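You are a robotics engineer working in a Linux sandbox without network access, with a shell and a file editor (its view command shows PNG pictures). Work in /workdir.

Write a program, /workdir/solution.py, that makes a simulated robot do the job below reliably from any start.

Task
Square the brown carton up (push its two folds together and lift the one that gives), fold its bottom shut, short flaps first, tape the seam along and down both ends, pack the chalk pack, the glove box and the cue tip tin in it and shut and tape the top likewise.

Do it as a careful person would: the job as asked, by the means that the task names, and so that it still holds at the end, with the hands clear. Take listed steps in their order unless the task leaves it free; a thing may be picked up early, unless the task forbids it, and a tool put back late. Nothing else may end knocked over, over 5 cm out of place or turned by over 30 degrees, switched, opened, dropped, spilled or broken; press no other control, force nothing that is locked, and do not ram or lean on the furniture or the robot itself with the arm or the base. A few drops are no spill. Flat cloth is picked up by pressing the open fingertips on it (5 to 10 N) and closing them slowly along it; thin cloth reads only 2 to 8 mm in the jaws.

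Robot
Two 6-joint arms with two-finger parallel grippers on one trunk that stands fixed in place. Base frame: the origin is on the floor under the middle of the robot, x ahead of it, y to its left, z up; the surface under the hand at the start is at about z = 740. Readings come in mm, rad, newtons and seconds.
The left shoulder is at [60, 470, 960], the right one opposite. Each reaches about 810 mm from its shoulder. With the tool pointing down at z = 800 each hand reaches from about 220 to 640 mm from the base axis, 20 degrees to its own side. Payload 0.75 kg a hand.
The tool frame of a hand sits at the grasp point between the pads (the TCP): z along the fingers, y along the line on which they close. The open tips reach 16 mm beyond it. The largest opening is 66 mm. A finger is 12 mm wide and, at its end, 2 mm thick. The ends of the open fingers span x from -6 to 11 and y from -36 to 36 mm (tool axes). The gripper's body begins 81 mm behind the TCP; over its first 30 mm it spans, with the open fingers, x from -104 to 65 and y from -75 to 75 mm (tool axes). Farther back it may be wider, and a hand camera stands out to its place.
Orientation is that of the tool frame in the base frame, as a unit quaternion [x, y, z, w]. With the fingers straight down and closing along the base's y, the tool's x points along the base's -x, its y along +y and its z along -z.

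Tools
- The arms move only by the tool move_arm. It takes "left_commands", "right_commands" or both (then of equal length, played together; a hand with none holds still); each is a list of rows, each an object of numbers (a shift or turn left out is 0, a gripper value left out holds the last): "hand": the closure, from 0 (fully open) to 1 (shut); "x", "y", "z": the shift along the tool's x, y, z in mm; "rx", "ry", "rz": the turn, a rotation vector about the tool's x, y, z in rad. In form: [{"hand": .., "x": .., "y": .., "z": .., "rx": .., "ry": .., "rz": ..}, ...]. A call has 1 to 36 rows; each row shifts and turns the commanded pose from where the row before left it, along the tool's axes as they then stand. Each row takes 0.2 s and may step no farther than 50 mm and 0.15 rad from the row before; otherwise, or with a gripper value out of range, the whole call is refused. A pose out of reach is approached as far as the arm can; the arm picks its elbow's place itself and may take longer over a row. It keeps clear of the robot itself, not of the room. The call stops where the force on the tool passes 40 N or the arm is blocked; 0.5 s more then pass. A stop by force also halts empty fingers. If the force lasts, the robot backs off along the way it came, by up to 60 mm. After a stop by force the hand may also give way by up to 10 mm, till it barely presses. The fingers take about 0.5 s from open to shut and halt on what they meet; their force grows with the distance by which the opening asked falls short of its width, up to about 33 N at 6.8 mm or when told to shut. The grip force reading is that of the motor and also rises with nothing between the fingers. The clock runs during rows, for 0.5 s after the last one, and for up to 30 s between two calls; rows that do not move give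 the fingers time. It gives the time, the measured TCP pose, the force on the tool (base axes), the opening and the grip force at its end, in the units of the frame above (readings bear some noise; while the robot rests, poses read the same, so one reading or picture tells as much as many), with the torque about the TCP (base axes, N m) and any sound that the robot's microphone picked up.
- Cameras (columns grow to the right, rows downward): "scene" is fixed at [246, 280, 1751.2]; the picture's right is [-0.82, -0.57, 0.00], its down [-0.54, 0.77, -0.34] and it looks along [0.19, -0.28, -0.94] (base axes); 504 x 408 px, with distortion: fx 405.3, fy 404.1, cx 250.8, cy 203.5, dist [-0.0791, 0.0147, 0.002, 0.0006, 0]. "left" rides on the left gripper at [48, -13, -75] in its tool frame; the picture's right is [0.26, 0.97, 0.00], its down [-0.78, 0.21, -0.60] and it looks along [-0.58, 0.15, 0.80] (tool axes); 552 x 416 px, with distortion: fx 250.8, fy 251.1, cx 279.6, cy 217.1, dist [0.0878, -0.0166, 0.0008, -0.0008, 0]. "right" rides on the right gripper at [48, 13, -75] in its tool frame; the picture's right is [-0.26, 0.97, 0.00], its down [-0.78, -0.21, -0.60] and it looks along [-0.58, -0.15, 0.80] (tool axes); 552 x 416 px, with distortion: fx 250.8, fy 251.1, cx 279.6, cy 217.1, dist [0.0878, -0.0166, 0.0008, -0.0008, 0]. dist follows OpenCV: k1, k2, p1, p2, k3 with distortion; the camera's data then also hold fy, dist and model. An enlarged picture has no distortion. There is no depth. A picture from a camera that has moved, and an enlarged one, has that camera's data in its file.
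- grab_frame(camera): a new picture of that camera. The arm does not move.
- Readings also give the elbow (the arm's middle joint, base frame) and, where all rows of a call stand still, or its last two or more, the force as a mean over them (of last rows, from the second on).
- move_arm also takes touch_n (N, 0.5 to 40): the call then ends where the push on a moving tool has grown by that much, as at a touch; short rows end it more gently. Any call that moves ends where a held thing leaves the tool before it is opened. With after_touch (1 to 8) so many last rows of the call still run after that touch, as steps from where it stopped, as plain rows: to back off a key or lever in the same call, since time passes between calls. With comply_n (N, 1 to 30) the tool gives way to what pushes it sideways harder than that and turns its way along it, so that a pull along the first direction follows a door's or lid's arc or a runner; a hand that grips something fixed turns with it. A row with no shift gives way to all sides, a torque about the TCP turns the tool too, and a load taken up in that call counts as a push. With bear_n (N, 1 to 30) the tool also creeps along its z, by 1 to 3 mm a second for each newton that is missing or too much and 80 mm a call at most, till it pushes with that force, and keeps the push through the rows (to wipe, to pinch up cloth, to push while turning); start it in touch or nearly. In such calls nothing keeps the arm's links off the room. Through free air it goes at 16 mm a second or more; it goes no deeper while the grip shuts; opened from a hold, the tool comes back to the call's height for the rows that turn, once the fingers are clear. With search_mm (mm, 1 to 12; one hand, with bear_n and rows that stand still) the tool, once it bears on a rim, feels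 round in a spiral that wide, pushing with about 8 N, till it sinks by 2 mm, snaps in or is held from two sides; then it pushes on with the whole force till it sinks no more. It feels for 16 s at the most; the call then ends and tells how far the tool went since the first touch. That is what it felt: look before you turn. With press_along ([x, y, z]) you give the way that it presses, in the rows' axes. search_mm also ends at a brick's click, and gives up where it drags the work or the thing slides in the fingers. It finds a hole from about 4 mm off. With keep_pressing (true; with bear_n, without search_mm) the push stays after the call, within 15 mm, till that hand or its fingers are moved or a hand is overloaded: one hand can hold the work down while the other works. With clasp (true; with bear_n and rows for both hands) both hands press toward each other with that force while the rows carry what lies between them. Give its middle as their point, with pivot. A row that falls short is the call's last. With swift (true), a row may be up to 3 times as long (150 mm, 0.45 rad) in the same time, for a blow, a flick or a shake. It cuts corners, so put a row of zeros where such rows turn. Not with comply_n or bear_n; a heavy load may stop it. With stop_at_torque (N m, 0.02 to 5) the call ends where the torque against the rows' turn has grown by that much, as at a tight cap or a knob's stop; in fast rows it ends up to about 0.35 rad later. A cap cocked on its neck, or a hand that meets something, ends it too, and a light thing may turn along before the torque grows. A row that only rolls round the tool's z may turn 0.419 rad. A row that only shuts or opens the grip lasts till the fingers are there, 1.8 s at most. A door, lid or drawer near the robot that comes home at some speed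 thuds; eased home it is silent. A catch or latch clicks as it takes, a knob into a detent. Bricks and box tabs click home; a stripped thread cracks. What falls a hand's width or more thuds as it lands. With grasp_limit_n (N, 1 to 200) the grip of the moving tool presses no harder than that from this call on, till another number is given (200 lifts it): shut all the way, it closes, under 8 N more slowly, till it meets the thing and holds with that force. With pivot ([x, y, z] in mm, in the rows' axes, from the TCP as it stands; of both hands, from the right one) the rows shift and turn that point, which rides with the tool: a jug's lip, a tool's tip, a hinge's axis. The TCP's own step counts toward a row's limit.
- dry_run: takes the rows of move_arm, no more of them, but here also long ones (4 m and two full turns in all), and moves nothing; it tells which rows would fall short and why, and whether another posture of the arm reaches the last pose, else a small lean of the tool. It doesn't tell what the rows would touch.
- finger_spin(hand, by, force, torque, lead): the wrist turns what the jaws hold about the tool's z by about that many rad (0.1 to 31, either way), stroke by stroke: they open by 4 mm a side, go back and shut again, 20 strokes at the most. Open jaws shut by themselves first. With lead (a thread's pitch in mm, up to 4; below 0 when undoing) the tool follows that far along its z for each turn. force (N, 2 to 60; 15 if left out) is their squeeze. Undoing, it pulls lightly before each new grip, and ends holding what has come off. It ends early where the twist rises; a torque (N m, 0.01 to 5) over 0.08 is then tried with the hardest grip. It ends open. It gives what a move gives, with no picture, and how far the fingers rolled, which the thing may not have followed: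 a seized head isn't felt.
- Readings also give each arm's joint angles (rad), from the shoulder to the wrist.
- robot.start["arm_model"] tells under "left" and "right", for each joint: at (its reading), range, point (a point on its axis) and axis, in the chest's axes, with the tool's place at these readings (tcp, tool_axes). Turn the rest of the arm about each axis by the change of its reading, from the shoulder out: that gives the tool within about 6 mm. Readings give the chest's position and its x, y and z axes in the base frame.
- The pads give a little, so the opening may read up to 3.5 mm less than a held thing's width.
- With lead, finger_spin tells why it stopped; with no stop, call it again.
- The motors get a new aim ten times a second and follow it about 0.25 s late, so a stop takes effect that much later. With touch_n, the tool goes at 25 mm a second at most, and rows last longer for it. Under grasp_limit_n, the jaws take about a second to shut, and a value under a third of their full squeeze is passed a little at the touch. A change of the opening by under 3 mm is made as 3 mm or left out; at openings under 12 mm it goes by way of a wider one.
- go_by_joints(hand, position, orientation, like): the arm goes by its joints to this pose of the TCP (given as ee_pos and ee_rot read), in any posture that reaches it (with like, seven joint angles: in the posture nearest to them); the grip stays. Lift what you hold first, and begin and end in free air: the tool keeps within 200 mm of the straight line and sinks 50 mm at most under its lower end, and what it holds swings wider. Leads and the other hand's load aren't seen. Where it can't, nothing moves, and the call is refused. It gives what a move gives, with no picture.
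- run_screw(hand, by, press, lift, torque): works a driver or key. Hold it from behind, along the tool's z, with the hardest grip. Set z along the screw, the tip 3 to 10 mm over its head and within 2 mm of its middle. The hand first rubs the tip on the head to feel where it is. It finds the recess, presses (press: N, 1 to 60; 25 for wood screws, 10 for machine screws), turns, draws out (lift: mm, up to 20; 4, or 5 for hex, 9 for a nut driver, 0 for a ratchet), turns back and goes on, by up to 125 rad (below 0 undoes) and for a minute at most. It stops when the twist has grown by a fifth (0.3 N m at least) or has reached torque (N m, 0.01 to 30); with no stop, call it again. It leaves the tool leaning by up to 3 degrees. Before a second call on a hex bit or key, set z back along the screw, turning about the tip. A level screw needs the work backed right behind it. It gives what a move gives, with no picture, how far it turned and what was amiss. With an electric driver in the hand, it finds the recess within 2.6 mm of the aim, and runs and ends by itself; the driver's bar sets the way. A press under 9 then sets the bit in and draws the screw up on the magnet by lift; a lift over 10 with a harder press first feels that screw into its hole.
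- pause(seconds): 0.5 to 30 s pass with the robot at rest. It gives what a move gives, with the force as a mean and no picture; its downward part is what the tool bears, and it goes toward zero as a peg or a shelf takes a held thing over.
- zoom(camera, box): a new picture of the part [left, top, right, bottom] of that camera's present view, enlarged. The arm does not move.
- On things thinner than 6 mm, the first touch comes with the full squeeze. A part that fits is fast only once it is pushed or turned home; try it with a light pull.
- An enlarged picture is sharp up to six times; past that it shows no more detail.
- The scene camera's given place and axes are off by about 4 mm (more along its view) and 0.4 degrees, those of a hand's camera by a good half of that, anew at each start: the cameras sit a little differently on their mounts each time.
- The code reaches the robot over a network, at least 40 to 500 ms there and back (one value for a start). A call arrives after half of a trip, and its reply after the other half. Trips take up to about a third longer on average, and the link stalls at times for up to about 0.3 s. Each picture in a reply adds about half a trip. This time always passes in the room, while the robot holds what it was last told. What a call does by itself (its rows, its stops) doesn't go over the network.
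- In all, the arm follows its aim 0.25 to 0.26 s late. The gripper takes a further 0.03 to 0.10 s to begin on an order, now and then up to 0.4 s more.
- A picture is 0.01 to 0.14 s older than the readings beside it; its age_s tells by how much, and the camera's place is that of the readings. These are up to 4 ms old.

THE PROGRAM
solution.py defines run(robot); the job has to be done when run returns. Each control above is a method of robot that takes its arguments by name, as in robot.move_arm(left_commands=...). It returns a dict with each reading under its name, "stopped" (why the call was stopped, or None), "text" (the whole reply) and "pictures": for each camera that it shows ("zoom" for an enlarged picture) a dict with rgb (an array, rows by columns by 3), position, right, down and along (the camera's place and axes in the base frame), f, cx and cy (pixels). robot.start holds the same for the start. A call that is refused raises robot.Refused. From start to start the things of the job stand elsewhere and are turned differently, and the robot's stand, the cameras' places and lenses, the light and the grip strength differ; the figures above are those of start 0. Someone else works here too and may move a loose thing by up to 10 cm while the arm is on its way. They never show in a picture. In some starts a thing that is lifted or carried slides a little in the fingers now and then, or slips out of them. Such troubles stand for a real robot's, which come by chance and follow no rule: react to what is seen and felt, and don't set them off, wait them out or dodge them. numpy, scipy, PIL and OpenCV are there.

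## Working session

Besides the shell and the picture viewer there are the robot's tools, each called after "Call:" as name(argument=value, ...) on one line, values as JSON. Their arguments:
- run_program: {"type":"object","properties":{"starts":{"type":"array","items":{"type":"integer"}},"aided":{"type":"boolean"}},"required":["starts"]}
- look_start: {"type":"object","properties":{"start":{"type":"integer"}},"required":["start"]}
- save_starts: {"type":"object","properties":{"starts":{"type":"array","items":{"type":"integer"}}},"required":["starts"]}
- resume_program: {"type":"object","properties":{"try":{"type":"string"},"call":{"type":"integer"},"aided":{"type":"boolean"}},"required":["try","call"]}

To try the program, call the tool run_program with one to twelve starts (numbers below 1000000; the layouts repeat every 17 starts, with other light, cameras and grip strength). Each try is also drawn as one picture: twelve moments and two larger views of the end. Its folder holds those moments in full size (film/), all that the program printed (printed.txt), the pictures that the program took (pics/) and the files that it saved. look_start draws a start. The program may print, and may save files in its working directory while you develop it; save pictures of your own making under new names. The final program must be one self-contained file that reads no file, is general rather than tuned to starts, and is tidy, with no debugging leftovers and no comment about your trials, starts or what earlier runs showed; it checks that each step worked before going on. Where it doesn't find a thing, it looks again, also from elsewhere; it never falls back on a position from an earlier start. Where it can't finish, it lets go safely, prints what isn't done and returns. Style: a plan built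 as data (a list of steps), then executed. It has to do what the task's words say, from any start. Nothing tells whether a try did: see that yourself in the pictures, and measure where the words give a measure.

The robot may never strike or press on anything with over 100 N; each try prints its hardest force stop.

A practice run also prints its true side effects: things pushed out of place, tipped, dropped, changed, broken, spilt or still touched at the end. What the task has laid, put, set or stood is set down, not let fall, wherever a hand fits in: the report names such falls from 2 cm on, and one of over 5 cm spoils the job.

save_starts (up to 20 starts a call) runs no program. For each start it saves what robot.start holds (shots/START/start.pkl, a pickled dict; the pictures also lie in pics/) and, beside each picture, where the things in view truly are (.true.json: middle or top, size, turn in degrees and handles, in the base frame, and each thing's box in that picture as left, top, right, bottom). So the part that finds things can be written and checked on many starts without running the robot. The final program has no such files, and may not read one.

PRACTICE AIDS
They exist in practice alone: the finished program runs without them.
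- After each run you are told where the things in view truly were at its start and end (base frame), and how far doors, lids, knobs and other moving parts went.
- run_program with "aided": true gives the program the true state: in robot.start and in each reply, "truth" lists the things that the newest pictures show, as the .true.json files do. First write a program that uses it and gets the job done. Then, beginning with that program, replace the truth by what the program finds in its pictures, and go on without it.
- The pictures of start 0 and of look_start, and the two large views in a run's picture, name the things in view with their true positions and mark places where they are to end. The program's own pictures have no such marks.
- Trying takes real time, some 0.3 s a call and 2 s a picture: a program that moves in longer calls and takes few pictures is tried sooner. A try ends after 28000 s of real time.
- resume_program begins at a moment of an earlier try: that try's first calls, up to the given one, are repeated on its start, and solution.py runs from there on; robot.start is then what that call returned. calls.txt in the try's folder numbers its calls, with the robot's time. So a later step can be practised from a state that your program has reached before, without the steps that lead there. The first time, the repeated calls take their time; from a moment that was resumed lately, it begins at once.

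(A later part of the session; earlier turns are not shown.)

```bash
cd /workdir; cat src/p3_job.py src/p4_steps.py src/p5_items.py
```

```text
# ---------------------------------------------------------------- moving and looking

def mirrored(*points):
    return [(x, s * y, z) for x, y, z in points for s in (1, -1)]


HAND_POINTS = np.array(mirrored((-6, 35, 16), (11, 35, 16), (0, 41, -3), (0, 49, -25), (0, 62, -65), (22, 75, -85),
                                (-22, 75, -85), (-60, 30, -85), (-104, 30, -85), (-104, 30, -130), (65, 30, -72),
                                (0, 35, -200)), float)
LOOKOUTS = {"left": ((265, 235), (345, 300), (225, 170)), "right": ((265, -325), (345, -380), (225, -235))}
WORK_SPOT = np.array([410.0, -50, 820])


def camera_mount(hand):
    """The place and the axes (right, down, along) of a hand's camera in its tool frame."""
    s = SIDE[hand]
    return np.array([48.0, -13 * s, -75]), frame([-0.577, 0.153 * s, 0.802], [0.256 * s, 0.967, 0])


def camera_aim(hand, eye, target, roll):
    """The aim that puts a hand's camera at `eye` with the target in the part of the picture clear of the fingers."""
    place, axes = camera_mount(hand)
    R = frame(target - eye, cross(Z, target - shoulder(hand))) @ turn(Z * roll) @ turn(-X * 17) @ axes.T
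    return Aim(eye - R @ place, R, grip=0)


def gaze(hand, eye, target):
    """An aim within reach that looks at the target from about `eye`."""
    homewards = unit((shoulder(hand) - eye) * [1, 1, 0])
    aims = [camera_aim(hand, eye + homewards * back, target, roll)
            for back in (0, 25, 50, 80) for roll in (0, 25, -25, 50, -50, 75, -75)]
    return max(aims, key=lambda aim: min(joint_margin(inverse(hand, aim.p, aim.R)), 6))


def room_left(points, floor, back=630):
    """How far points keep from the floor height, the leaflet at the back and the robot's platform."""
    x, _, z = points.T
    return min((z - floor).min(), (back + 0.3 * (z - TABLE) - x).min(), np.maximum(x - 200, z - 835).min())


class Job:
    """The robot, its arms and what is known of the things on the table."""

    def __init__(self, robot):
        self.robot = robot
        self.arms = {hand: Arm(hand, robot.start) for hand in SIDE}
        self.trims = {"scene": np.zeros(6), "left": np.zeros(12), "right": np.zeros(12)}
        self.greys = {camera: [] for camera in self.trims}
        self.scene = None
        self.carton = Carton(LYING, np.array([400.0, -60, 0]), 2.0)
        self.things = {}
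        self.packed, self.offered = [], set()
        self.grasp = self.gun_home = self.mount = None
        self.held = {}
        self.sounds = ""

    def take(self, reply):
        if "left_ee_pos" in reply:
            for arm in self.arms.values():
                arm.read(reply)
        self.sounds += f" {reply.get('heard') or ''}"
        return reply

    def wait(self, seconds):
        self.take(self.robot.pause(seconds=seconds))

    def play(self, paths, **options):
        """Runs one aim a row for each hand given; a stop on the way is a setback."""
        n = max(map(len, paths.values()))
        for first in range(0, n, 36):
            try:
                rows = {hand + "_commands": [self.arms[hand].row(path[min(i, len(path) - 1)])
                                             for i in range(first, min(n, first + 36))] for hand, path in paths.items()}
                stopped = self.take(self.robot.move_arm(**rows, **options))["stopped"]
            except (Setback, self.robot.Refused) as trouble:
                stopped = str(trouble)
            if stopped:
                for hand in paths:
                    self.arms[hand].restart()
                raise Setback(f"a move was stopped: {stopped}")

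    def move(self, step=35, hold=0, **aims):
        """Straight moves through the aims of one hand or of both in step; `step` is in mm a row, per leg."""
        aims = {hand: v if isinstance(v, list) else [v] for hand, v in aims.items()}
        steps = step if isinstance(step, tuple) else (step,)
        paths, here = {hand: [] for hand in aims}, {hand: self.arms[hand].aim for hand in aims}
        for leg in range(max(map(len, aims.values()))):
            there = {hand: v[min(leg, len(v) - 1)] for hand, v in aims.items()}
            n = max(here[hand].rows_to(there[hand], steps[min(leg, len(steps) - 1)]) for hand in aims)
            for hand in aims:
                paths[hand] += [here[hand].towards(there[hand], k / n) for k in range(1, n + 1)]
            here = there
        self.play({hand: path + path[-1:] * hold for hand, path in paths.items()})

    def grip(self, hand, closure, rows=4, **options):
        self.play({hand: [self.arms[hand].aim.but(grip=closure)] * rows}, **options)

    def hand_points(self, hand, q):
        p, R = forward(hand, q)
        return p + np.vstack([HAND_POINTS, self.arms[hand].carried]) @ R.T

    def route(self, hand, goal, others):
        """A path by the joints to the goal, raised as far as it takes to keep clear of everything."""
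        arm, carton = self.arms[hand], self.carton.shape()
        start, end = arm.q, arm.joints_for(goal)
        if arm.margin(end) < -3:
            raise Setback(f"the {hand} arm cannot reach {np.round(goal.tcp)}")

        def clearance(q):
            points = self.hand_points(hand, q)
            apart = np.linalg.norm(points[:, None] - others, axis=2).min(initial=999) - 60
            return min(room_left(points, TABLE + 50), carton.distance(points) - 10, apart)

        def raised(q, lift):
            return q - lift * np.array([0, 1, -0.4, 0, 0, 0])

        def fill(stops):
            path = []
            for a, b in zip(stops, stops[1:]):
                poses = [Aim(*forward(hand, a + (b - a) * t)) for t in np.linspace(0, 1, 9)]
                span = max(max(norm(v.p - u.p) / 36, angle_between(u.R, v.R) / 7) for u, v in zip(poses, poses[1:]))
                n = int(np.ceil(max(8 * span, np.abs(b - a).max() / 0.2, 1)))
                path += [a + (b - a) * k / n for k in range(1, n + 1)]
            return path

        enough, best = min(20, clearance(start) - 2, clearance(end) - 2), (-np.inf, [])
        for up, over in ((0, 0), (0, 0.2), (0.2, 0), (0.2, 0.2), (0, 0.45), (0.45, 0), (0.45, 0.45), (0.75, 0.75)):
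            path = fill([start] + [raised(start, up)] * bool(up) + [raised(end, over)] * bool(over) + [end])
            best = max(best, (min(map(clearance, path)), path), key=lambda option: option[0])
            if best[0] >= enough:
                break
        return [Aim(*forward(hand, q), grip=goal.grip) for q in best[1][:-1]] + [goal]

    def travel(self, **goals):
        """Free moves of one hand or both to their goals."""
        still = [self.hand_points(hand, arm.q) for hand, arm in self.arms.items() if hand not in goals]
        others = np.vstack(still + [np.zeros((0, 3))])
        self.play({hand: self.route(hand, goal, others) for hand, goal in goals.items()})

    def free_hands(self):
        return [hand for hand in SIDE if hand not in self.held]

    def look_out(self, target=WORK_SPOT, choice=0):
        height = min(target[2] + 390, 1240)
        goals = {hand: gaze(hand, np.array([*LOOKOUTS[hand][choice], height]), target) for hand in self.free_hands()}
        goals = {hand: goal for hand, goal in goals.items()
                 if np.abs(self.arms[hand].joints_for(goal) - self.arms[hand].q).max() > 0.05}
        if goals:
            self.travel(**goals)

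    def view(self, camera, box=None):
        """A new view from a camera, whole or enlarged."""
        if box is None:
            picture = self.take(self.robot.grab_frame(camera=camera))["pictures"][camera]
            grey = table_grey(picture["rgb"])
            self.greys[camera] += [] if grey is None else [grey]
        else:
            picture = self.take(self.robot.zoom(camera=camera, box=box))["pictures"]["zoom"]
        white = np.median(self.greys[camera] or [np.full(3, 135.0)], 0)
        view = View(camera, picture, white, self.arms[camera].read_q if camera in SIDE else None)
        view.C, view.R = view.corrected(self.trims[camera])
        if camera == "scene" and box is None:
            self.scene = view
        return view

    def views(self, target, radius, hands):
        """Views from the hands as they stand, and from the scene camera enlarged round the target."""
        middle = self.scene.project(target)
        half = radius * self.scene.f / norm(target - self.scene.C) * self.scene.size / self.scene.size[1]
        low, high = np.maximum(middle - half, 0), np.minimum(middle + half, self.scene.size)
        scene = [self.view("scene", [int(v) for v in (*low, *high)])] if (high - low > 20).all() else []
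        return scene + [self.view(hand) for hand in hands]

    def carton_middle(self):
        c = self.carton
        if c.stance == LYING:
            return c.point(0, -75 * cos(c.skew), TABLE + 75 * sin(c.skew))
        return c.point(0, 0, c.crease - 40)

    def glance_at_carton(self):
        """The carton as it shows from where the hands are, or None."""
        return find_carton(self.views(self.carton_middle(), 250, self.free_hands()), self.carton)

    def locate_carton(self):
        for choice in range(3):
            self.look_out(self.carton_middle(), choice)
            found = self.glance_at_carton()
            if found:
                self.carton = found
                return found
        raise Setback("the carton is not to be seen as it should be")

    def approach_carton(self, hovers):
        """Brings the hands to their hovers by the carton and makes sure that it is still there."""
        before = self.carton
        self.travel(**hovers(before))
        found = self.glance_at_carton()
        if found is None or norm(found.pose - before.pose) > 4:
            if norm(self.locate_carton().pose - before.pose) > 8:
                raise Setback("the carton has been moved")
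            self.travel(**hovers(self.carton))
        return self.carton

    def locate(self, names, hand):
        """Finds loose things, looking with one hand from place after place until all are seen."""
        middle = np.array([470.0, 200 if hand == "left" else -460, TABLE])
        missing = list(names)
        for dx, dy, height in ((-120, 0, 380), (-20, 110, 330), (-170, -90, 330), (-80, -70, 300), (-160, 150, 300)):
            eye = middle + [dx, dy * SIDE[hand], height]
            self.travel(**{hand: gaze(hand, eye, middle + [0, dy * SIDE[hand] / 2, 0])})
            views = self.views(middle, 270, [hand])
            for name in list(missing):
                found = find_thing(views, name, self.things.get(name))
                if found is not None:
                    self.things[name] = found
                    missing.remove(name)
            if not missing:
                return
        raise Setback("not to be seen: " + ", ".join(missing))

    def withdraw(self):
        """Takes all pushes off and backs the hands out along their fingers and upwards."""
        for hand, arm in self.arms.items():
            aim = Aim(*arm.pose())
            if aim.p[2] > TABLE + 300:
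                continue
            for back, up in ((50, 70), (0, 90), (80, 20), (30, 20)):
                path = [aim, aim.but(Z * up / 4 - aim.R[:, 2] * back / 2), aim.but(Z * up - aim.R[:, 2] * back)]
                if arm.ease(path) > 0:
                    self.move(12, **{hand: path})
                    break


# ---------------------------------------------------------------- calibration

def survey_postures(job, hand, count, random):
    """Varied, safe postures from which a hand's camera sees the flat carton, in a short order."""
    arm, target, found = job.arms[hand], job.carton_middle(), []
    for _ in range(20000):
        rise = random.uniform(38, 90)
        line = heading(random.uniform(0, 360)) * cos(rise) + Z * sin(rise)
        aim = camera_aim(hand, target + line * random.uniform(260, 400), target, random.uniform(0, 360))
        q = arm.joints_for(aim)
        points = job.hand_points(hand, q)
        if arm.margin(q) > 9 and abs(q[3]) < 2.3 and room_left(points, TABLE + 60) > 30 \
                and (points[:, 1] * SIDE[hand]).min() > -160:
            found.append((q, aim))
            if len(found) == count:
                break
    q = arm.q
    while found:
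        found.sort(key=lambda option: np.abs((option[0] - q) * [2, 2, 2, 1, 1, 0.6]).max())
        q, aim = found.pop(0)
        yield aim


def calibrate(job):
    """Looks at the flat carton from many sides to learn how far joints and cameras are misread."""
    random = np.random.default_rng(len(job.greys["left"]))
    aside = {hand: gaze(hand, np.array([260.0, 520 * s, 1120]), np.array([400, 380 * s, TABLE])) for hand, s in SIDE.items()}
    job.travel(**aside)
    job.view("scene")

    def overview():
        views = [job.view("scene")] + job.views(job.carton_middle(), 300, ())
        found = find_carton(views, job.carton)
        if not found:
            job.look_out()
            found = job.glance_at_carton()
            job.travel(**aside)
        if not found:
            raise Setback("the flat carton is not to be seen")
        return views[-1], found

    scene, job.carton = overview()
    shape = job.carton.shape()
    seen = [(scene, refine([scene], lambda x: job.carton.given(x).shape(), CARD, job.carton.numbers(),
                           (10, 10, 5) + (0.01,) * 5).matches[0])]
    for hand in SIDE:
        own = []
        for aim in survey_postures(job, hand, 18, random):
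            job.travel(**{hand: aim})
            view = job.view(hand)
            match = edges_of(view, shape)
            own += [(view, match)] if match else []
        job.travel(**{hand: aside[hand]})
        if len(own) < 9:
            raise Setback(f"the {hand} camera saw too little of the carton")
        seen += own
    if norm(overview()[1].pose - job.carton.pose) > 3:
        raise Setback("the carton was moved during the survey")
    pose, trims, residual = fit_trims(*zip(*seen), job.carton)
    if residual > 0.45:
        raise Setback("the views of the carton disagree")
    job.carton.pose, job.trims = pose, trims
    for hand, arm in job.arms.items():
        arm.trim(np.radians(trims[hand][6:]))


# ---------------------------------------------------------------- loose things

ITEMS = (TIN, GLOVE, CHALK)
PACKING_POSE = np.array([400.0, -20, 0])
PACKING_TILT = 28
FLOOR = 2 * BOARD

Grasp = namedtuple("Grasp", "aim way tilt along")


def closure_for(opening):
    return max(0.0, 1 - opening / 66)


def body_of(name, pose):
    """A plain box round a loose thing."""
    size = KINDS[name].size
    return on_table(Boxes.of(drum((0, 0, 12), 25.5, 24, 4) if name == TIN else block((0, 0, size[2] / 2), size)), pose)


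def grasp_on(name, pose, way, tilt, along):
    """A grasp across a thing, the fingertips leaning along it in the direction `way`, the camera below."""
    ahead, size = heading(way), KINDS[name].size
    p = np.array([pose[0], pose[1], TABLE + max(size[2] - 6, 23)]) + ahead * along
    return Grasp(Aim(p, frame(leaning(ahead, tilt), -ahead), grip=closure_for(size[1] + 16)), way, tilt, along)


def backed(aim, distance):
    return aim.but(-aim.R[:, 2] * distance)


def neighbours(job, name):
    return [body_of(other, job.things[other]) for other in ITEMS if other != name and other not in job.packed]


def gap_to(shapes, name, pose):
    """How far a thing lying there would keep from the shapes."""
    corners = body_of(name, pose).corners().reshape(-1, 3)
    outline = np.vstack([(corners + np.roll(corners, k, 0)) / 2 for k in (0, 2, 4)])
    return min((shape.distance(outline) for shape in shapes), default=np.inf)


def grasp_room(job, name, aim, carton):
    """How freely the left hand gets to a grasp and away: the least of joint margin and clearance."""
    arm = job.arms["left"]
    ease = arm.ease([backed(aim, 100), aim, aim.but(Z * 40), backed(aim.but(Z * 40), 70)])
    if ease < 0:
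        return ease
    points = aim.p + HAND_POINTS @ aim.R.T
    sweep = np.vstack([points, points + Z * 40] + [points - aim.R[:, 2] * d for d in (15, 50, 100)])
    return min([ease, room_left(points[4:], TABLE, max(630, aim.p[0] + 50)), carton.distance(sweep) - 6]
               + [other.distance(sweep) for other in neighbours(job, name)])


def ways_along(name, pose):
    return range(0, 360, 15) if name == TIN else (pose[2], pose[2] + 180)


def packing_grasp(job, name, pose, carton):
    """The grasp by which a thing lying there can go straight into the carton, or None."""
    grasps = [grasp_on(name, pose, way, PACKING_TILT, 0 if name == TIN else 16) for way in ways_along(name, pose)]
    rooms = [min(grasp_room(job, name, g.aim, carton), 12) - abs(wrap(g.way + 50)) / 100 for g in grasps]
    return grasps[int(np.argmax(rooms))] if max(rooms) > 3 else None


def shifting_grasp(job, name, pose, carton):
    """The plainest grasp that reaches a thing, or None."""
    reach = -(KINDS[name].size[0] / 2 - 26)
    grasps = [grasp_on(name, pose, way, tilt, along) for way in ways_along(name, pose)
              for tilt in (0, 10, 20, 30, 40, 50) for along in {0, reach}]
    grasps.sort(key=lambda g: abs(g.tilt - 20) / 2 - g.along / 2 + abs(wrap(g.way + 40)) / 20)
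    for least in (5, 1):
        for grasp in grasps:
            if grasp_room(job, name, grasp.aim, carton) > least:
                return grasp
    return None


def holds(job, hand, width):
    return width - 7 < job.arms[hand].opening < width + 4


def pick_up(job, name, choose):
    """Takes a thing with the left hand after a last look from close by; gives the grasp, or None if there is none."""
    for _ in range(5):
        pose = job.things[name]
        grasp = choose(job, name, pose, job.carton.shape())
        if grasp is None:
            return None
        job.travel(left=backed(grasp.aim, 100))
        seen = find_thing(job.views(grasp.aim.p, 130, ["left"]), name, pose)
        if seen is None:
            job.locate([name], "left")
            continue
        seen[2] = pose[2] + wrap(seen[2] - pose[2], 180)
        job.things[name] = seen
        if norm(seen - pose) > 10:
            continue
        grasp = grasp_on(name, seen, grasp.way + seen[2] - pose[2], *grasp[2:])
        job.move((25, 8), 1, left=[backed(grasp.aim, 35), grasp.aim])
        job.grip("left", 1, grasp_limit_n=25)
        if holds(job, "left", KINDS[name].size[1]):
            job.arms["left"].weight = 0.6
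            job.arms["left"].carried = (body_of(name, seen).corners().reshape(-1, 3) - grasp.aim.p) @ grasp.aim.R
            job.held["left"], job.grasp = name, grasp
            lifted = grasp.aim.but(Z * 40, grip=1)
            job.move((10, 20), left=[lifted, backed(lifted, 70)])
            if holds(job, "left", KINDS[name].size[1]):
                return grasp
        release(job, "left", 66)
        job.withdraw()
        job.locate([name], "left")
    raise Setback(f"the {name} could not be taken")


def release(job, hand, opening):
    arm = job.arms[hand]
    job.held.pop(hand, None)
    arm.weight, arm.carried = 0.0, np.zeros((0, 3))
    job.grip(hand, closure_for(opening))


def in_the_way(job, name, pose):
    """Whether a thing lies where the carton is to be squared, turned and packed."""
    corners = body_of(name, pose).corners().reshape(-1, 3)
    near_fold = job.carton.stance == LYING and any(abs(a) < 110 and b < 175 for a, b in map(job.carton.local, corners))
    return near_fold or ((corners[:, 0] < 600) & (corners[:, 1] < 165)).any()


def open_carton():
    return Carton(UPRIGHT, PACKING_POSE, flaps=(-35, 0, -35, 0)).shape()


def lies_ready(job, name, pose):
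    return not in_the_way(job, name, pose) and packing_grasp(job, name, pose, open_carton()) is not None


def free_spot(job, name, grasp):
    """The nearest handy place for a thing held so, and the aim that sets it down there."""
    carton = job.carton.shape()
    spots = [np.array([x, y, way], float) for x in range(310, 531, 30) for y in range(220, 431, 30) for way in (-60, -30, 0, -90)]
    spots.sort(key=lambda s: norm(s[:2] - job.things[name][:2]) + abs(wrap(s[2] - grasp.way)))
    for gap in (45, 25):
        for spot in spots:
            if gap_to(neighbours(job, name) + [carton], name, spot) > gap and lies_ready(job, name, spot):
                aim = grasp_on(name, spot, spot[2], grasp.tilt, grasp.along).aim.but(grip=1)
                if grasp_room(job, name, aim, carton) > 3:
                    return spot, aim
    raise Setback(f"there is no room to put the {name} aside")


def set_down(job):
    """Sets what the left hand holds down at a handy place."""
    name = job.held.get("left")
    if name is None:
        return
    spot, aim = free_spot(job, name, job.grasp)
    job.travel(left=backed(aim.but(Z * 40), 70))
    job.move((20, 10, 4), 1, left=[aim.but(Z * 40), aim.but(Z * 10), aim.but(-Z * 3)])
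    release(job, "left", KINDS[name].size[1] + 16)
    job.things[name] = spot
    job.move((10, 25), left=[backed(aim.but(grip=None), 35), backed(aim.but(grip=None), 100)])


def drag(job, name):
    """Draws a thing nearer with the fingertips pressed on its top; False if they do not reach it."""
    pose, arm = job.things[name], job.arms["left"]
    top = np.array([pose[0], pose[1], TABLE + KINDS[name].size[2]])
    outwards = np.degrees(np.arctan2(*(top - shoulder("left"))[1::-1]))
    obstacles = neighbours(job, name) + [job.carton.shape()]

    def room(pull):
        return min(gap_to(obstacles, name, pose + pull * t) for t in (0.3, 0.6, 1))

    pull = max((-heading(outwards + veer) * 90 for veer in (0, 15, -15, 30, -30, 45, -45)), key=lambda v: min(room(v), 35))
    for tilt in (25, 35, 45, 55):
        aim = Aim(top, frame(leaning(heading(outwards), tilt), -heading(outwards)), grip=0.6, at=np.array([5, 0, 16.0]))
        path = [aim.but(Z * 70), aim.but(Z * 12), aim.but(push=-Z * 6), aim.but(pull, push=-Z * 6), aim.but(pull), aim.but(pull + Z * 70)]
        if arm.ease(path) > 5:
            job.travel(left=path[0])
            seen = find_thing(job.views(top, 130, ["left"]), name, pose)
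            if seen is not None and norm(seen[:2] - pose[:2]) < 8:
                job.move((20, 5, 8, 8, 25), left=path[1:])
            return True
    return False


def shift_thing(job, name):
    """Brings a thing to a handy place, or at least nearer; False if it is out of reach."""
    if pick_up(job, name, shifting_grasp) is None:
        return drag(job, name)
    set_down(job)
    return True


def make_ready(job, names):
    """Moves things until each of those named lies out of the way and handy to be packed."""
    loose = [name for name in ITEMS if name not in job.packed]
    for _ in range(9):
        job.locate(loose, "left")
        awkward = [name for name in names if not lies_ready(job, name, job.things[name])]
        if not awkward:
            return
        awkward.sort(key=lambda name: (shifting_grasp(job, name, job.things[name], job.carton.shape()) is None,
                                       norm(job.things[name][:2] - shoulder("left")[:2])))
        if not any(shift_thing(job, name) for name in awkward):
            raise Setback("out of reach: " + ", ".join(awkward))
    raise Setback("the things do not come to lie handy")
```

```bash
cd /workdir; cat src/p6_carton.py src/p8_pack.py src/p9_plan.py
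```

```text
# ---------------------------------------------------------------- squaring and turning the carton

FOLDING_POSE = np.array([410.0, -30, 90])
TAPING_POSE = {INVERTED: np.array([342.0, -125, 3]), UPRIGHT: np.array([372.0, -120, 5])}


def both(poses):
    """Turns a list of {hand: aim} into {hand: list of aims}."""
    return {hand: [pose[hand] for pose in poses] for hand in poses[0]}


def stopper(c, across, height, lean=24, push=ZERO):
    """The left fingertips, which stop the fold that stays on the table."""
    ahead, left = c.axes
    stretch = np.interp(norm(c.point(0, LENGTH / 2, 960) - shoulder("left")), [500, 560, 680], [-14, 0, 20])
    R = turn(-left * stretch) @ frame(leaning(-left, lean), -ahead)
    return Aim(c.point(0, across, TABLE + height), R, push, 1, np.array([0, -2, 16.0]))


def lifter(c, skew, push=ZERO):
    """The right fingers, a little apart: the lower tip meets the flat fold, later the corner nests between both."""
    ahead, left = c.axes
    lean, opening = np.interp(skew, [20, 85, 95, 135], [25, 40, 40, 22]), 24
    top = opening * min(1 / cos(lean), cos(lean) + sin(lean) * cos(skew) / sin(max(skew, 1)))
    nested = np.clip((skew - 20) / 50, 0, 1)
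    at = np.array([2, opening / 2 - top * cos(lean), 16 - top * sin(lean) * nested])
    fold = c.point(0, -LENGTH / 2 - WIDTH * cos(skew), TABLE + BOARD + WIDTH * sin(skew))
    outside = (Z - left * (1 + cos(skew))) * BOARD * nested
    return Aim(fold + outside, frame(leaning(left, lean), -ahead), push, closure_for(opening), at)


def squeeze(c, skew, rise=0.0, effort=1.0):
    """Both hands pushing the folds together along the carton's diagonal."""
    left = c.axes[1]
    line = unit(stopper(c, 110, BOARD).p - lifter(c, skew).p) * np.interp(skew, [10, 20, 45, 70], [15, 12, 7, 5]) * effort
    return {"left": stopper(c, 110, 0, 24 + skew / 5, -left * (line @ left) * min(1, (100 - skew) / 30) - Z),
            "right": lifter(c, skew, line - Z * np.interp(skew, [45, 88], [0, 11])).but(Z * rise)}


def spare_span(job):
    """How much farther apart the two hands are than they should be."""
    left, right = job.arms.values()
    return norm(left.aim.p + left.error() - right.aim.p - right.error()) - norm(left.aim.p - right.aim.p)


def pop_open(job, height):
    """Pushes the folds together, the free one at the seam between its two layers, and lifts it; True if it gives."""
    c = job.approach_carton(lambda c: {"left": stopper(c, 122, 60), "right": lifter(c, c.skew).but(Z * 55 - c.axes[1] * 15)})
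    left, arm = c.axes[1], job.arms["right"]
    aim, rise = lifter(c, c.skew).but(-left * 9), 0.0
    if c.skew < 10:
        job.move((12, 4), 1, left=stopper(c, 120, 0), right=[aim, replace(aim, p=aim.p * [1, 1, 0] + Z * TABLE, push=-Z * 3)])
        wanted = arm.aim.p[2] + arm.error()[2] + height + WIDTH * (sin(c.skew) - sin(2))
        rise = wanted - aim.p[2]
        for near in (3, 6):
            job.move(3, 1, left=stopper(c, 118 - near, 0, push=-Z), right=aim.but(left * near + Z * rise))
            rise += wanted - arm.aim.p[2] - arm.error()[2]
    else:
        job.move(12, left=stopper(c, 120, 0), right=aim)
    job.move(4, 1, **both([squeeze(c, c.skew, rise, 0.2), squeeze(c, c.skew, rise)]))
    path = [squeeze(c, skew, rise) for skew in (c.skew, 6, 10, 15, 20, 30, 40) if skew >= c.skew]
    if spare_span(job) > -15:
        job.move(9, 1, **both(path))
        if abs(spare_span(job)) < 12:
            return True
        job.move(12, **both(path[::-1] + [squeeze(c, c.skew, rise, 0.1)]))
    job.withdraw()
    return False


def square(job):
    """Opens the flat carton and bends it past square, so that it springs back to square."""
    if abs(job.locate_carton().skew - 90) < 5:
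        return
    if not any(pop_open(job, height) for height in (8, 10, 6.5, 9)):
        raise Setback("the fold does not give")
    c = job.carton
    left = c.axes[1]
    job.move(9, **both([squeeze(c, skew) for skew in (50, 60, 70, 80, 88) if skew > min(c.skew, 85)]))
    job.move(25, left=[stopper(c, 125, 40, 40), stopper(c, 170, 150, 30), stopper(c, 220, 200, 20)])
    job.move(10, right=[lifter(c, skew, left * side - Z * down) for skew, side, down in
                        ((95, 3.5, 14), (105, 2.5, 12), (115, 1.5, 9), (125, 0.5, 7), (135, 0, 6))])
    job.wait(10)
    job.move((15, 15, 10, 15, 35), right=[lifter(c, skew, -Z * down) for skew, down in ((120, 3), (105, 2), (92, 0))]
             + [lifter(c, 88).but(Z * up - left * up) for up in (30, 80)])
    job.carton = replace(c, skew=90.0)
    if abs(job.locate_carton().skew - 90) > 5:
        raise Setback(f"the carton stands at {job.carton.skew:.0f} degrees")


@dataclass
class Tumble:
    """A turn of the carton, clasped between the two left fingertips and the shut right ones."""
    start: np.ndarray
    end: np.ndarray
    half: float
    above: float
    roll: float
    angle: float
    tilts: tuple
    height: object

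    def hands(self, t, gap=0.0, push=0.0, lift=0.0):
        x, y, yaw = self.start + (self.end - self.start) * t
        swivel = turn(Z * yaw)
        R = swivel @ turn(Y * self.angle * t)
        middle = np.array([x, y, TABLE + self.height(t) + lift])
        tilt = np.interp(t, np.linspace(0, 1, len(self.tilts)), self.tilts)
        return {hand: Aim(middle + R @ [0, s * (self.half + gap), self.above],
                          R @ turn(Y * self.roll) @ turn(X * s * tilt) @ frame(-s * Y, -Z),
                          -s * push * R[:, 1], 0.1 if hand == "left" else 1, Z * 16) for hand, s in SIDE.items()}

    def hovers(self):
        return self.hands(0, 45, lift=50)

    def perform(self, job, push):
        job.move((25, 8, 8), **both([self.hands(0, 22), self.hands(0), self.hands(0, push=push)]))
        job.move(20, **both([self.hands(t, push=push, lift=12) for t in np.linspace(0, 1, int(abs(self.angle) / 7) + 2)]))
        job.move((5, 8, 10, 35), **both([self.hands(1, push=push, lift=-2), self.hands(1, lift=-2), self.hands(1, 25),
                                         self.hands(1, 70, lift=60)]))


def onto_its_top(c):
    return Tumble(c.pose, FOLDING_POSE - [0, 0, 90], LENGTH / 2 + BOARD, 15, 10, 90, (12, 6, 0),
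                  lambda t: 127 * sin(90 * t) + 78.5 * cos(90 * t))


def onto_its_bottom(c):
    return Tumble(np.array([*c.pose[:2], wrap(c.pose[2], 180)]), PACKING_POSE, WIDTH / 2 + BOARD, 5, 180, -180, (4, 15, 25),
                  lambda t: max(114 * sin(180 * t) + depth * cos(180 * t) for depth in (MIDDLE[INVERTED], -MIDDLE[UPRIGHT])))


def tumble(job, plan, result):
    """Clasps the carton between both hands and turns it over into the stance of `result`."""
    job.locate_carton()
    if job.carton.stance == result.stance:
        return
    plan(job.approach_carton(lambda c: plan(c).hovers())).perform(job, 10)
    job.carton = replace(result, skew=90.0)
    job.locate_carton()


def stands_at(c, pose, tolerance):
    return norm(c.pose[:2] - pose[:2]) < tolerance and abs(wrap(c.pose[2] - pose[2], 180)) < tolerance / 3


def carry(job, pose, tolerance):
    """Lifts the standing carton over to a pose by its long walls, unless it is near enough."""
    def plan(c):
        return Tumble(facing(c, X).pose, pose, WIDTH / 2 + BOARD, 5, 0, 0, (25,), lambda t: MIDDLE[c.stance])

    for _ in range(3):
        job.carton = facing(job.locate_carton(), X)
        if stands_at(job.carton, pose, tolerance):
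            return
        plan(job.approach_carton(lambda c: plan(c).hovers())).perform(job, 10)
        job.carton = replace(job.carton, pose=pose)
    raise Setback("the carton does not come to its place")


def swing_path(c, pose, side, sense):
    """The aims of a hand that pinches a long flap (side -1 or 1) and draws the carton round to a pose."""
    angle = c.flaps[1 + side]
    path = []
    for t in np.linspace(0, 1, int(abs(pose[2] - c.pose[2]) / 7) + 2):
        now = replace(c, pose=c.pose + (pose - c.pose) * t)
        ahead, left = now.axes
        up = Z * cos(angle) - left * side * sin(angle)
        path.append(Aim(now.point(0, side * (WIDTH + BOARD) / 2, c.crease) + up * 57, frame(-up, ahead * sense)))
    return path


def best_swing(job, c, pose):
    options = [(hand, target, swing_path(c, target, side, sense)) for hand in SIDE for side in (1, -1) for sense in (1, -1)
               for target in (np.array([*pose[:2], pose[2] + half]) for half in range(-720, 721, 180))
               if abs(target[2] - c.pose[2]) < 130]

    def merit(option):
        hand, target, path = option
        ease = job.arms[hand].ease([backed(path[0], 55)] + path + [backed(path[-1], 55)])
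        return min(ease, 10) - abs(target[2] - c.pose[2]) / 100

    return max(options, key=merit)


def swing(job, pose, tolerance):
    """Draws the standing carton round to a pose by one of its long flaps, unless it is near enough."""
    for _ in range(4):
        c = job.locate_carton()
        if stands_at(c, pose, tolerance):
            return

        def hovers(c):
            hand, _, path = best_swing(job, c, pose)
            return {hand: backed(path[0], 55).but(grip=0.3)}

        hand, target, path = best_swing(job, job.approach_carton(hovers), pose)
        job.move(15, **{hand: path[0]})
        job.grip(hand, 1, 3, grasp_limit_n=200)
        job.move(12, **{hand: [aim.but(Z * 2) for aim in path[1:]]})
        job.grip(hand, 0.3, 3)
        job.move(20, **{hand: backed(path[-1], 55)})
        job.carton = replace(job.carton, pose=target)
    raise Setback("the carton does not come round")


# ---------------------------------------------------------------- flaps

def facing(c, direction):
    """The same carton with its heading reversed, if need be, so that it runs along a direction."""
    if c.axes[0] @ direction > 0:
        return c
    return replace(c, pose=np.array([*c.pose[:2], wrap(c.pose[2] + 180)]), flaps=c.flaps[2:] + c.flaps[:2])


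def on_flap(crease, out, angle, radius, off):
    """A point off a flap's outer face, and that face's normal."""
    normal = out * cos(angle) + Z * sin(angle)
    return crease + radius * (Z * cos(angle) - out * sin(angle)) + normal * (BOARD / 2 + off), normal


def short_flap_tips(c, angles, radius=45, off=0, effort=1):
    ahead, left = c.axes
    aims = {}
    for (hand, s), angle in zip(SIDE.items(), np.broadcast_to(angles, 2)):
        out = ahead * s
        p, normal = on_flap(c.point(s * (LENGTH + BOARD) / 2, -3, c.crease - LONG_CREASE + SHORT_CREASE), out, angle, radius, off)
        R = frame(leaning(-out, np.interp(angle, [0, 90, 140], [50, 25, 1])), -out) @ turn(Z * 55 * s)
        push = -normal * effort * np.interp(angle, [0, 50, 130, 155], [0, 3, 4.5, 7])
        aims[hand] = Aim(p, R, push, 1, np.array([np.interp(angle, [0, 60], [5, -5]), 0, 16]))
    return aims


def fold_short_flaps(job, farthest):
    """Bends both short flaps far into the carton, so that they spring back to level."""
    swing(job, FOLDING_POSE, 25)
    job.carton = facing(job.carton, Y)

    def start(c):
        return np.minimum([c.flaps[1], c.flaps[3]], 60) - 5

    c = job.approach_carton(lambda c: short_flap_tips(c, start(c), 55, 40))
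    job.move(12, **both([short_flap_tips(c, angles) for angles in np.linspace(start(c), farthest, 14)]))
    job.wait(5)
    job.move((15,) * 5 + (30,), **both([short_flap_tips(c, angle, effort=(angle - 80) / 100) for angle in np.linspace(145, 80, 5)]
                                       + [short_flap_tips(c, 45, 110, 60, 0)]))
    job.carton = replace(c, flaps=(c.flaps[0], 88, c.flaps[2], 88))
    if min(job.locate_carton().flaps[1::2]) < 68:
        raise Setback("a short flap still stands up")


def long_flap_tips(c, angles, radius=55, off=0, effort=1):
    aims = {}
    for (hand, s), angle in zip(SIDE.items(), np.broadcast_to(angles, 2)):
        out = c.axes[1] * s
        p, normal = on_flap(c.point(0, s * (WIDTH + BOARD) / 2, c.crease), out, angle, radius, off)
        R = frame(leaning(-out, np.interp(angle, [-30, 0, 90], [75, 65, 50])), -out)
        push = -normal * effort * np.interp(angle, [-30, 0, 50, 80, 92], [0, 1, 4, 6, 9])
        aims[hand] = Aim(p, R, push, 0.5, np.array([np.interp(angle, [0, 40], [5, -5]), 0, 16]))
    return aims


def fold_long_flaps(job):
    """Presses both long flaps down flat, so that they stay well over and one hand can shut them."""
    swing(job, TAPING_POSE[job.carton.stance], 12)
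    job.carton = facing(job.carton, X)

    def start(c):
        return np.array([c.flaps[2], c.flaps[0]]) - 5

    c = job.approach_carton(lambda c: long_flap_tips(c, start(c), 60, 50))
    first = np.linspace(start(c), max(start(c).max(), 10), 4)
    job.move(10, **both([long_flap_tips(c, angles) for angles in [*first, *np.linspace(first[-1], 92, 10)]]))
    job.wait(8)
    job.move((15, 15, 15, 30), **both([long_flap_tips(c, angle, effort=(angle - 50) / 60) for angle in (80, 65, 50)]
                                      + [long_flap_tips(c, 50, 70, 60, 0)]))
    job.carton = replace(c, flaps=(50, 88, 50, 88))
    if min(job.locate_carton().flaps[0::2]) < 40:
        raise Setback("a long flap springs back too far")


def spreading_tips(c, angle, lift=0.0):
    aims = {}
    for hand, s in SIDE.items():
        out = c.axes[1] * s
        p, normal = on_flap(c.point(0, s * (WIDTH + BOARD) / 2, c.crease), out, angle, 50, -BOARD)
        push = normal * np.interp(angle, [-55, -20, 0], [4, 3, 0])
        aims[hand] = Aim(p + Z * lift, frame(leaning(-out, 20), -out), push, 1, np.array([-6, 0, 14.0]))
    return aims


def spread_long_flaps(job):
    """Bends the long flaps outwards to make room for the hand."""
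    swing(job, PACKING_POSE, 25)
    job.carton = facing(job.carton, X)
    c = job.approach_carton(lambda c: spreading_tips(c, 16, 70))
    job.move((15, 8), **both([spreading_tips(c, angle) for angle in np.linspace(16, -58, 9)]))
    job.wait(5)
    job.move((12, 12, 25), **both([spreading_tips(c, -30), spreading_tips(c, -5), spreading_tips(c, -5, 80)]))
    job.carton = replace(c, flaps=(-30, c.flaps[1], -30, c.flaps[3]))
    if max(job.locate_carton().flaps[0::2]) > -20:
        raise Setback("a long flap does not stay spread")


# ---------------------------------------------------------------- packing

def stowing(c, grasp, along, rise, roll=0):
    """The aim that holds a thing across the carton, that far along it and that high over its floor."""
    left = c.axes[1]
    return Aim(c.point(along, -36, grasp.aim.p[2] + FLOOR + rise + 25 * sin(roll)),
               turn(-left * roll) @ frame(leaning(-left, grasp.tilt), left))


def backstop(c, gap, push=0.0):
    """The shut right fingers at the near wall, which keep the carton from sliding."""
    ahead = c.axes[0]
    return Aim(c.point(-LENGTH / 2 - BOARD - gap, -19, c.crease - 16), frame(leaning(ahead, 45), -ahead), ahead * push, 1,
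               np.array([-6, 0, 16.0]))


def seen_inside(job, names):
    """Which of the things show on the carton's floor from above."""
    c, found = job.carton, set()
    for along, across in ((-15, 60), (-60, 30), (30, 60)):
        job.travel(left=gaze("left", c.point(along, across, c.crease + 190), c.point(0, 0, TABLE)))
        view = job.view("left")
        for name in names:
            kind = KINDS[name]
            spots = view.blobs(kind.colour, TABLE + FLOOR + kind.size[2], 0.25 * kind.size[1] ** 2)
            if any((np.abs(c.local(p)) < [LENGTH / 2 - 8, WIDTH / 2 - 8]).all() for p in spots):
                found.add(name)
        if found == set(names):
            break
    return found


def pack(job, name, entry, place, roll):
    """Lowers a thing in at one spot along the carton, slides it to its place, nudging others aside, and sets it down."""
    swing(job, PACKING_POSE, 25)
    job.carton = facing(job.carton, X)
    if name in job.offered and seen_inside(job, [name]):
        job.packed.append(name)
        return
    make_ready(job, [name])
    grasp = pick_up(job, name, packing_grasp)
    if grasp is None:
        raise Setback(f"the {name} cannot be grasped where it lies")
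    job.offered.add(name)
    c = job.approach_carton(lambda c: {"left": stowing(c, grasp, 0, 190)})
    if place < entry:
        job.travel(right=backed(backstop(c, 20), 50))
        job.move((20, 6), right=[backstop(c, 20), backstop(c, 1)])
    if not holds(job, "left", KINDS[name].size[1]):
        raise Setback(f"the {name} has slipped out of the hand")
    try:
        job.move((20, 10, 8), left=[stowing(c, grasp, 0, 65), stowing(c, grasp, entry, 40, roll), stowing(c, grasp, entry, 5, roll)])
        if job.arms["left"].error()[2] > 14:
            raise Setback(f"the {name} does not get down to the floor")
        if place < entry:
            job.move(5, left=stowing(c, grasp, place, 5).but(push=-c.axes[0] * 2), right=backstop(c, 1, 1.5))
        job.move(3, 1, left=stowing(c, grasp, place, -3, roll))
        release(job, "left", KINDS[name].size[1] + 8)
    finally:
        job.move((8, 12, 25), left=[stowing(c, grasp, place, 40, roll), stowing(c, grasp, 0, 70), stowing(c, grasp, 0, 190)])
    if place < entry:
        job.move(20, right=[backstop(c, 20), backed(backstop(c, 20), 50)])
    missing = set(job.packed + [name]) - seen_inside(job, job.packed + [name])
    if missing:
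        raise Setback("not to be seen in the carton: " + ", ".join(missing))
    job.packed.append(name)


# ---------------------------------------------------------------- the plan

Step = namedtuple("Step", "title action arguments")

PLAN = [Step(title, action, arguments) for title, action, *arguments in (
    ("learn how the arms and cameras are misread", calibrate),
    ("clear the work area", make_ready, ITEMS),
    ("square the carton up", square),
    ("stand it bottom up", tumble, onto_its_top, Carton(INVERTED, FOLDING_POSE)),
    ("fold the bottom's short flaps", fold_short_flaps, 155),
    ("fold the bottom's long flaps", fold_long_flaps),
    ("tape the bottom", tape_seam),
    ("put the tape gun back", return_gun),
    ("check the bottom's tape", inspect_tape),
    ("stand it on its bottom", tumble, onto_its_bottom, Carton(UPRIGHT, PACKING_POSE)),
    ("spread the top's long flaps", spread_long_flaps),
    ("pack the chalk pack", pack, CHALK, -30, -30, 0),
    ("pack the glove box", pack, GLOVE, 30, -29, 0),
    ("pack the cue tip tin", pack, TIN, 42, 42, 11),
    ("fold the top's short flaps", fold_short_flaps, 148),
    ("fold the top's long flaps", fold_long_flaps),
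    ("tape the top", tape_seam),
    ("put the tape gun back", return_gun),
    ("check the top's tape", inspect_tape),
    ("take the hands clear", Job.look_out),
)]
ATTEMPTS = 4


def succeeds(job, title, action, *arguments):
    try:
        action(job, *arguments)
        return True
    except (Setback, job.robot.Refused, ValueError) as trouble:
        print(f"Setback while trying to {title}: {trouble}")
        return False


def let_go(job):
    """Backs the hands out and lays down whatever they still hold."""
    for title, action in (("back out", Job.withdraw), ("set a thing down", set_down), ("put the tape gun back", return_gun)):
        any(succeeds(job, title, action) for _ in range(2))


def carry_out(job, step):
    for _ in range(ATTEMPTS):
        if succeeds(job, step.title, step.action, *step.arguments):
            return True
        let_go(job)
    return False


def run(robot):
    job = Job(robot)
    for i, step in enumerate(PLAN):
        if not carry_out(job, step):
            succeeds(job, PLAN[-1].title, PLAN[-1].action)
            print("Not done: " + "; ".join(later.title for later in PLAN[i:]))
            return
    print("The carton is packed and taped.")
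```

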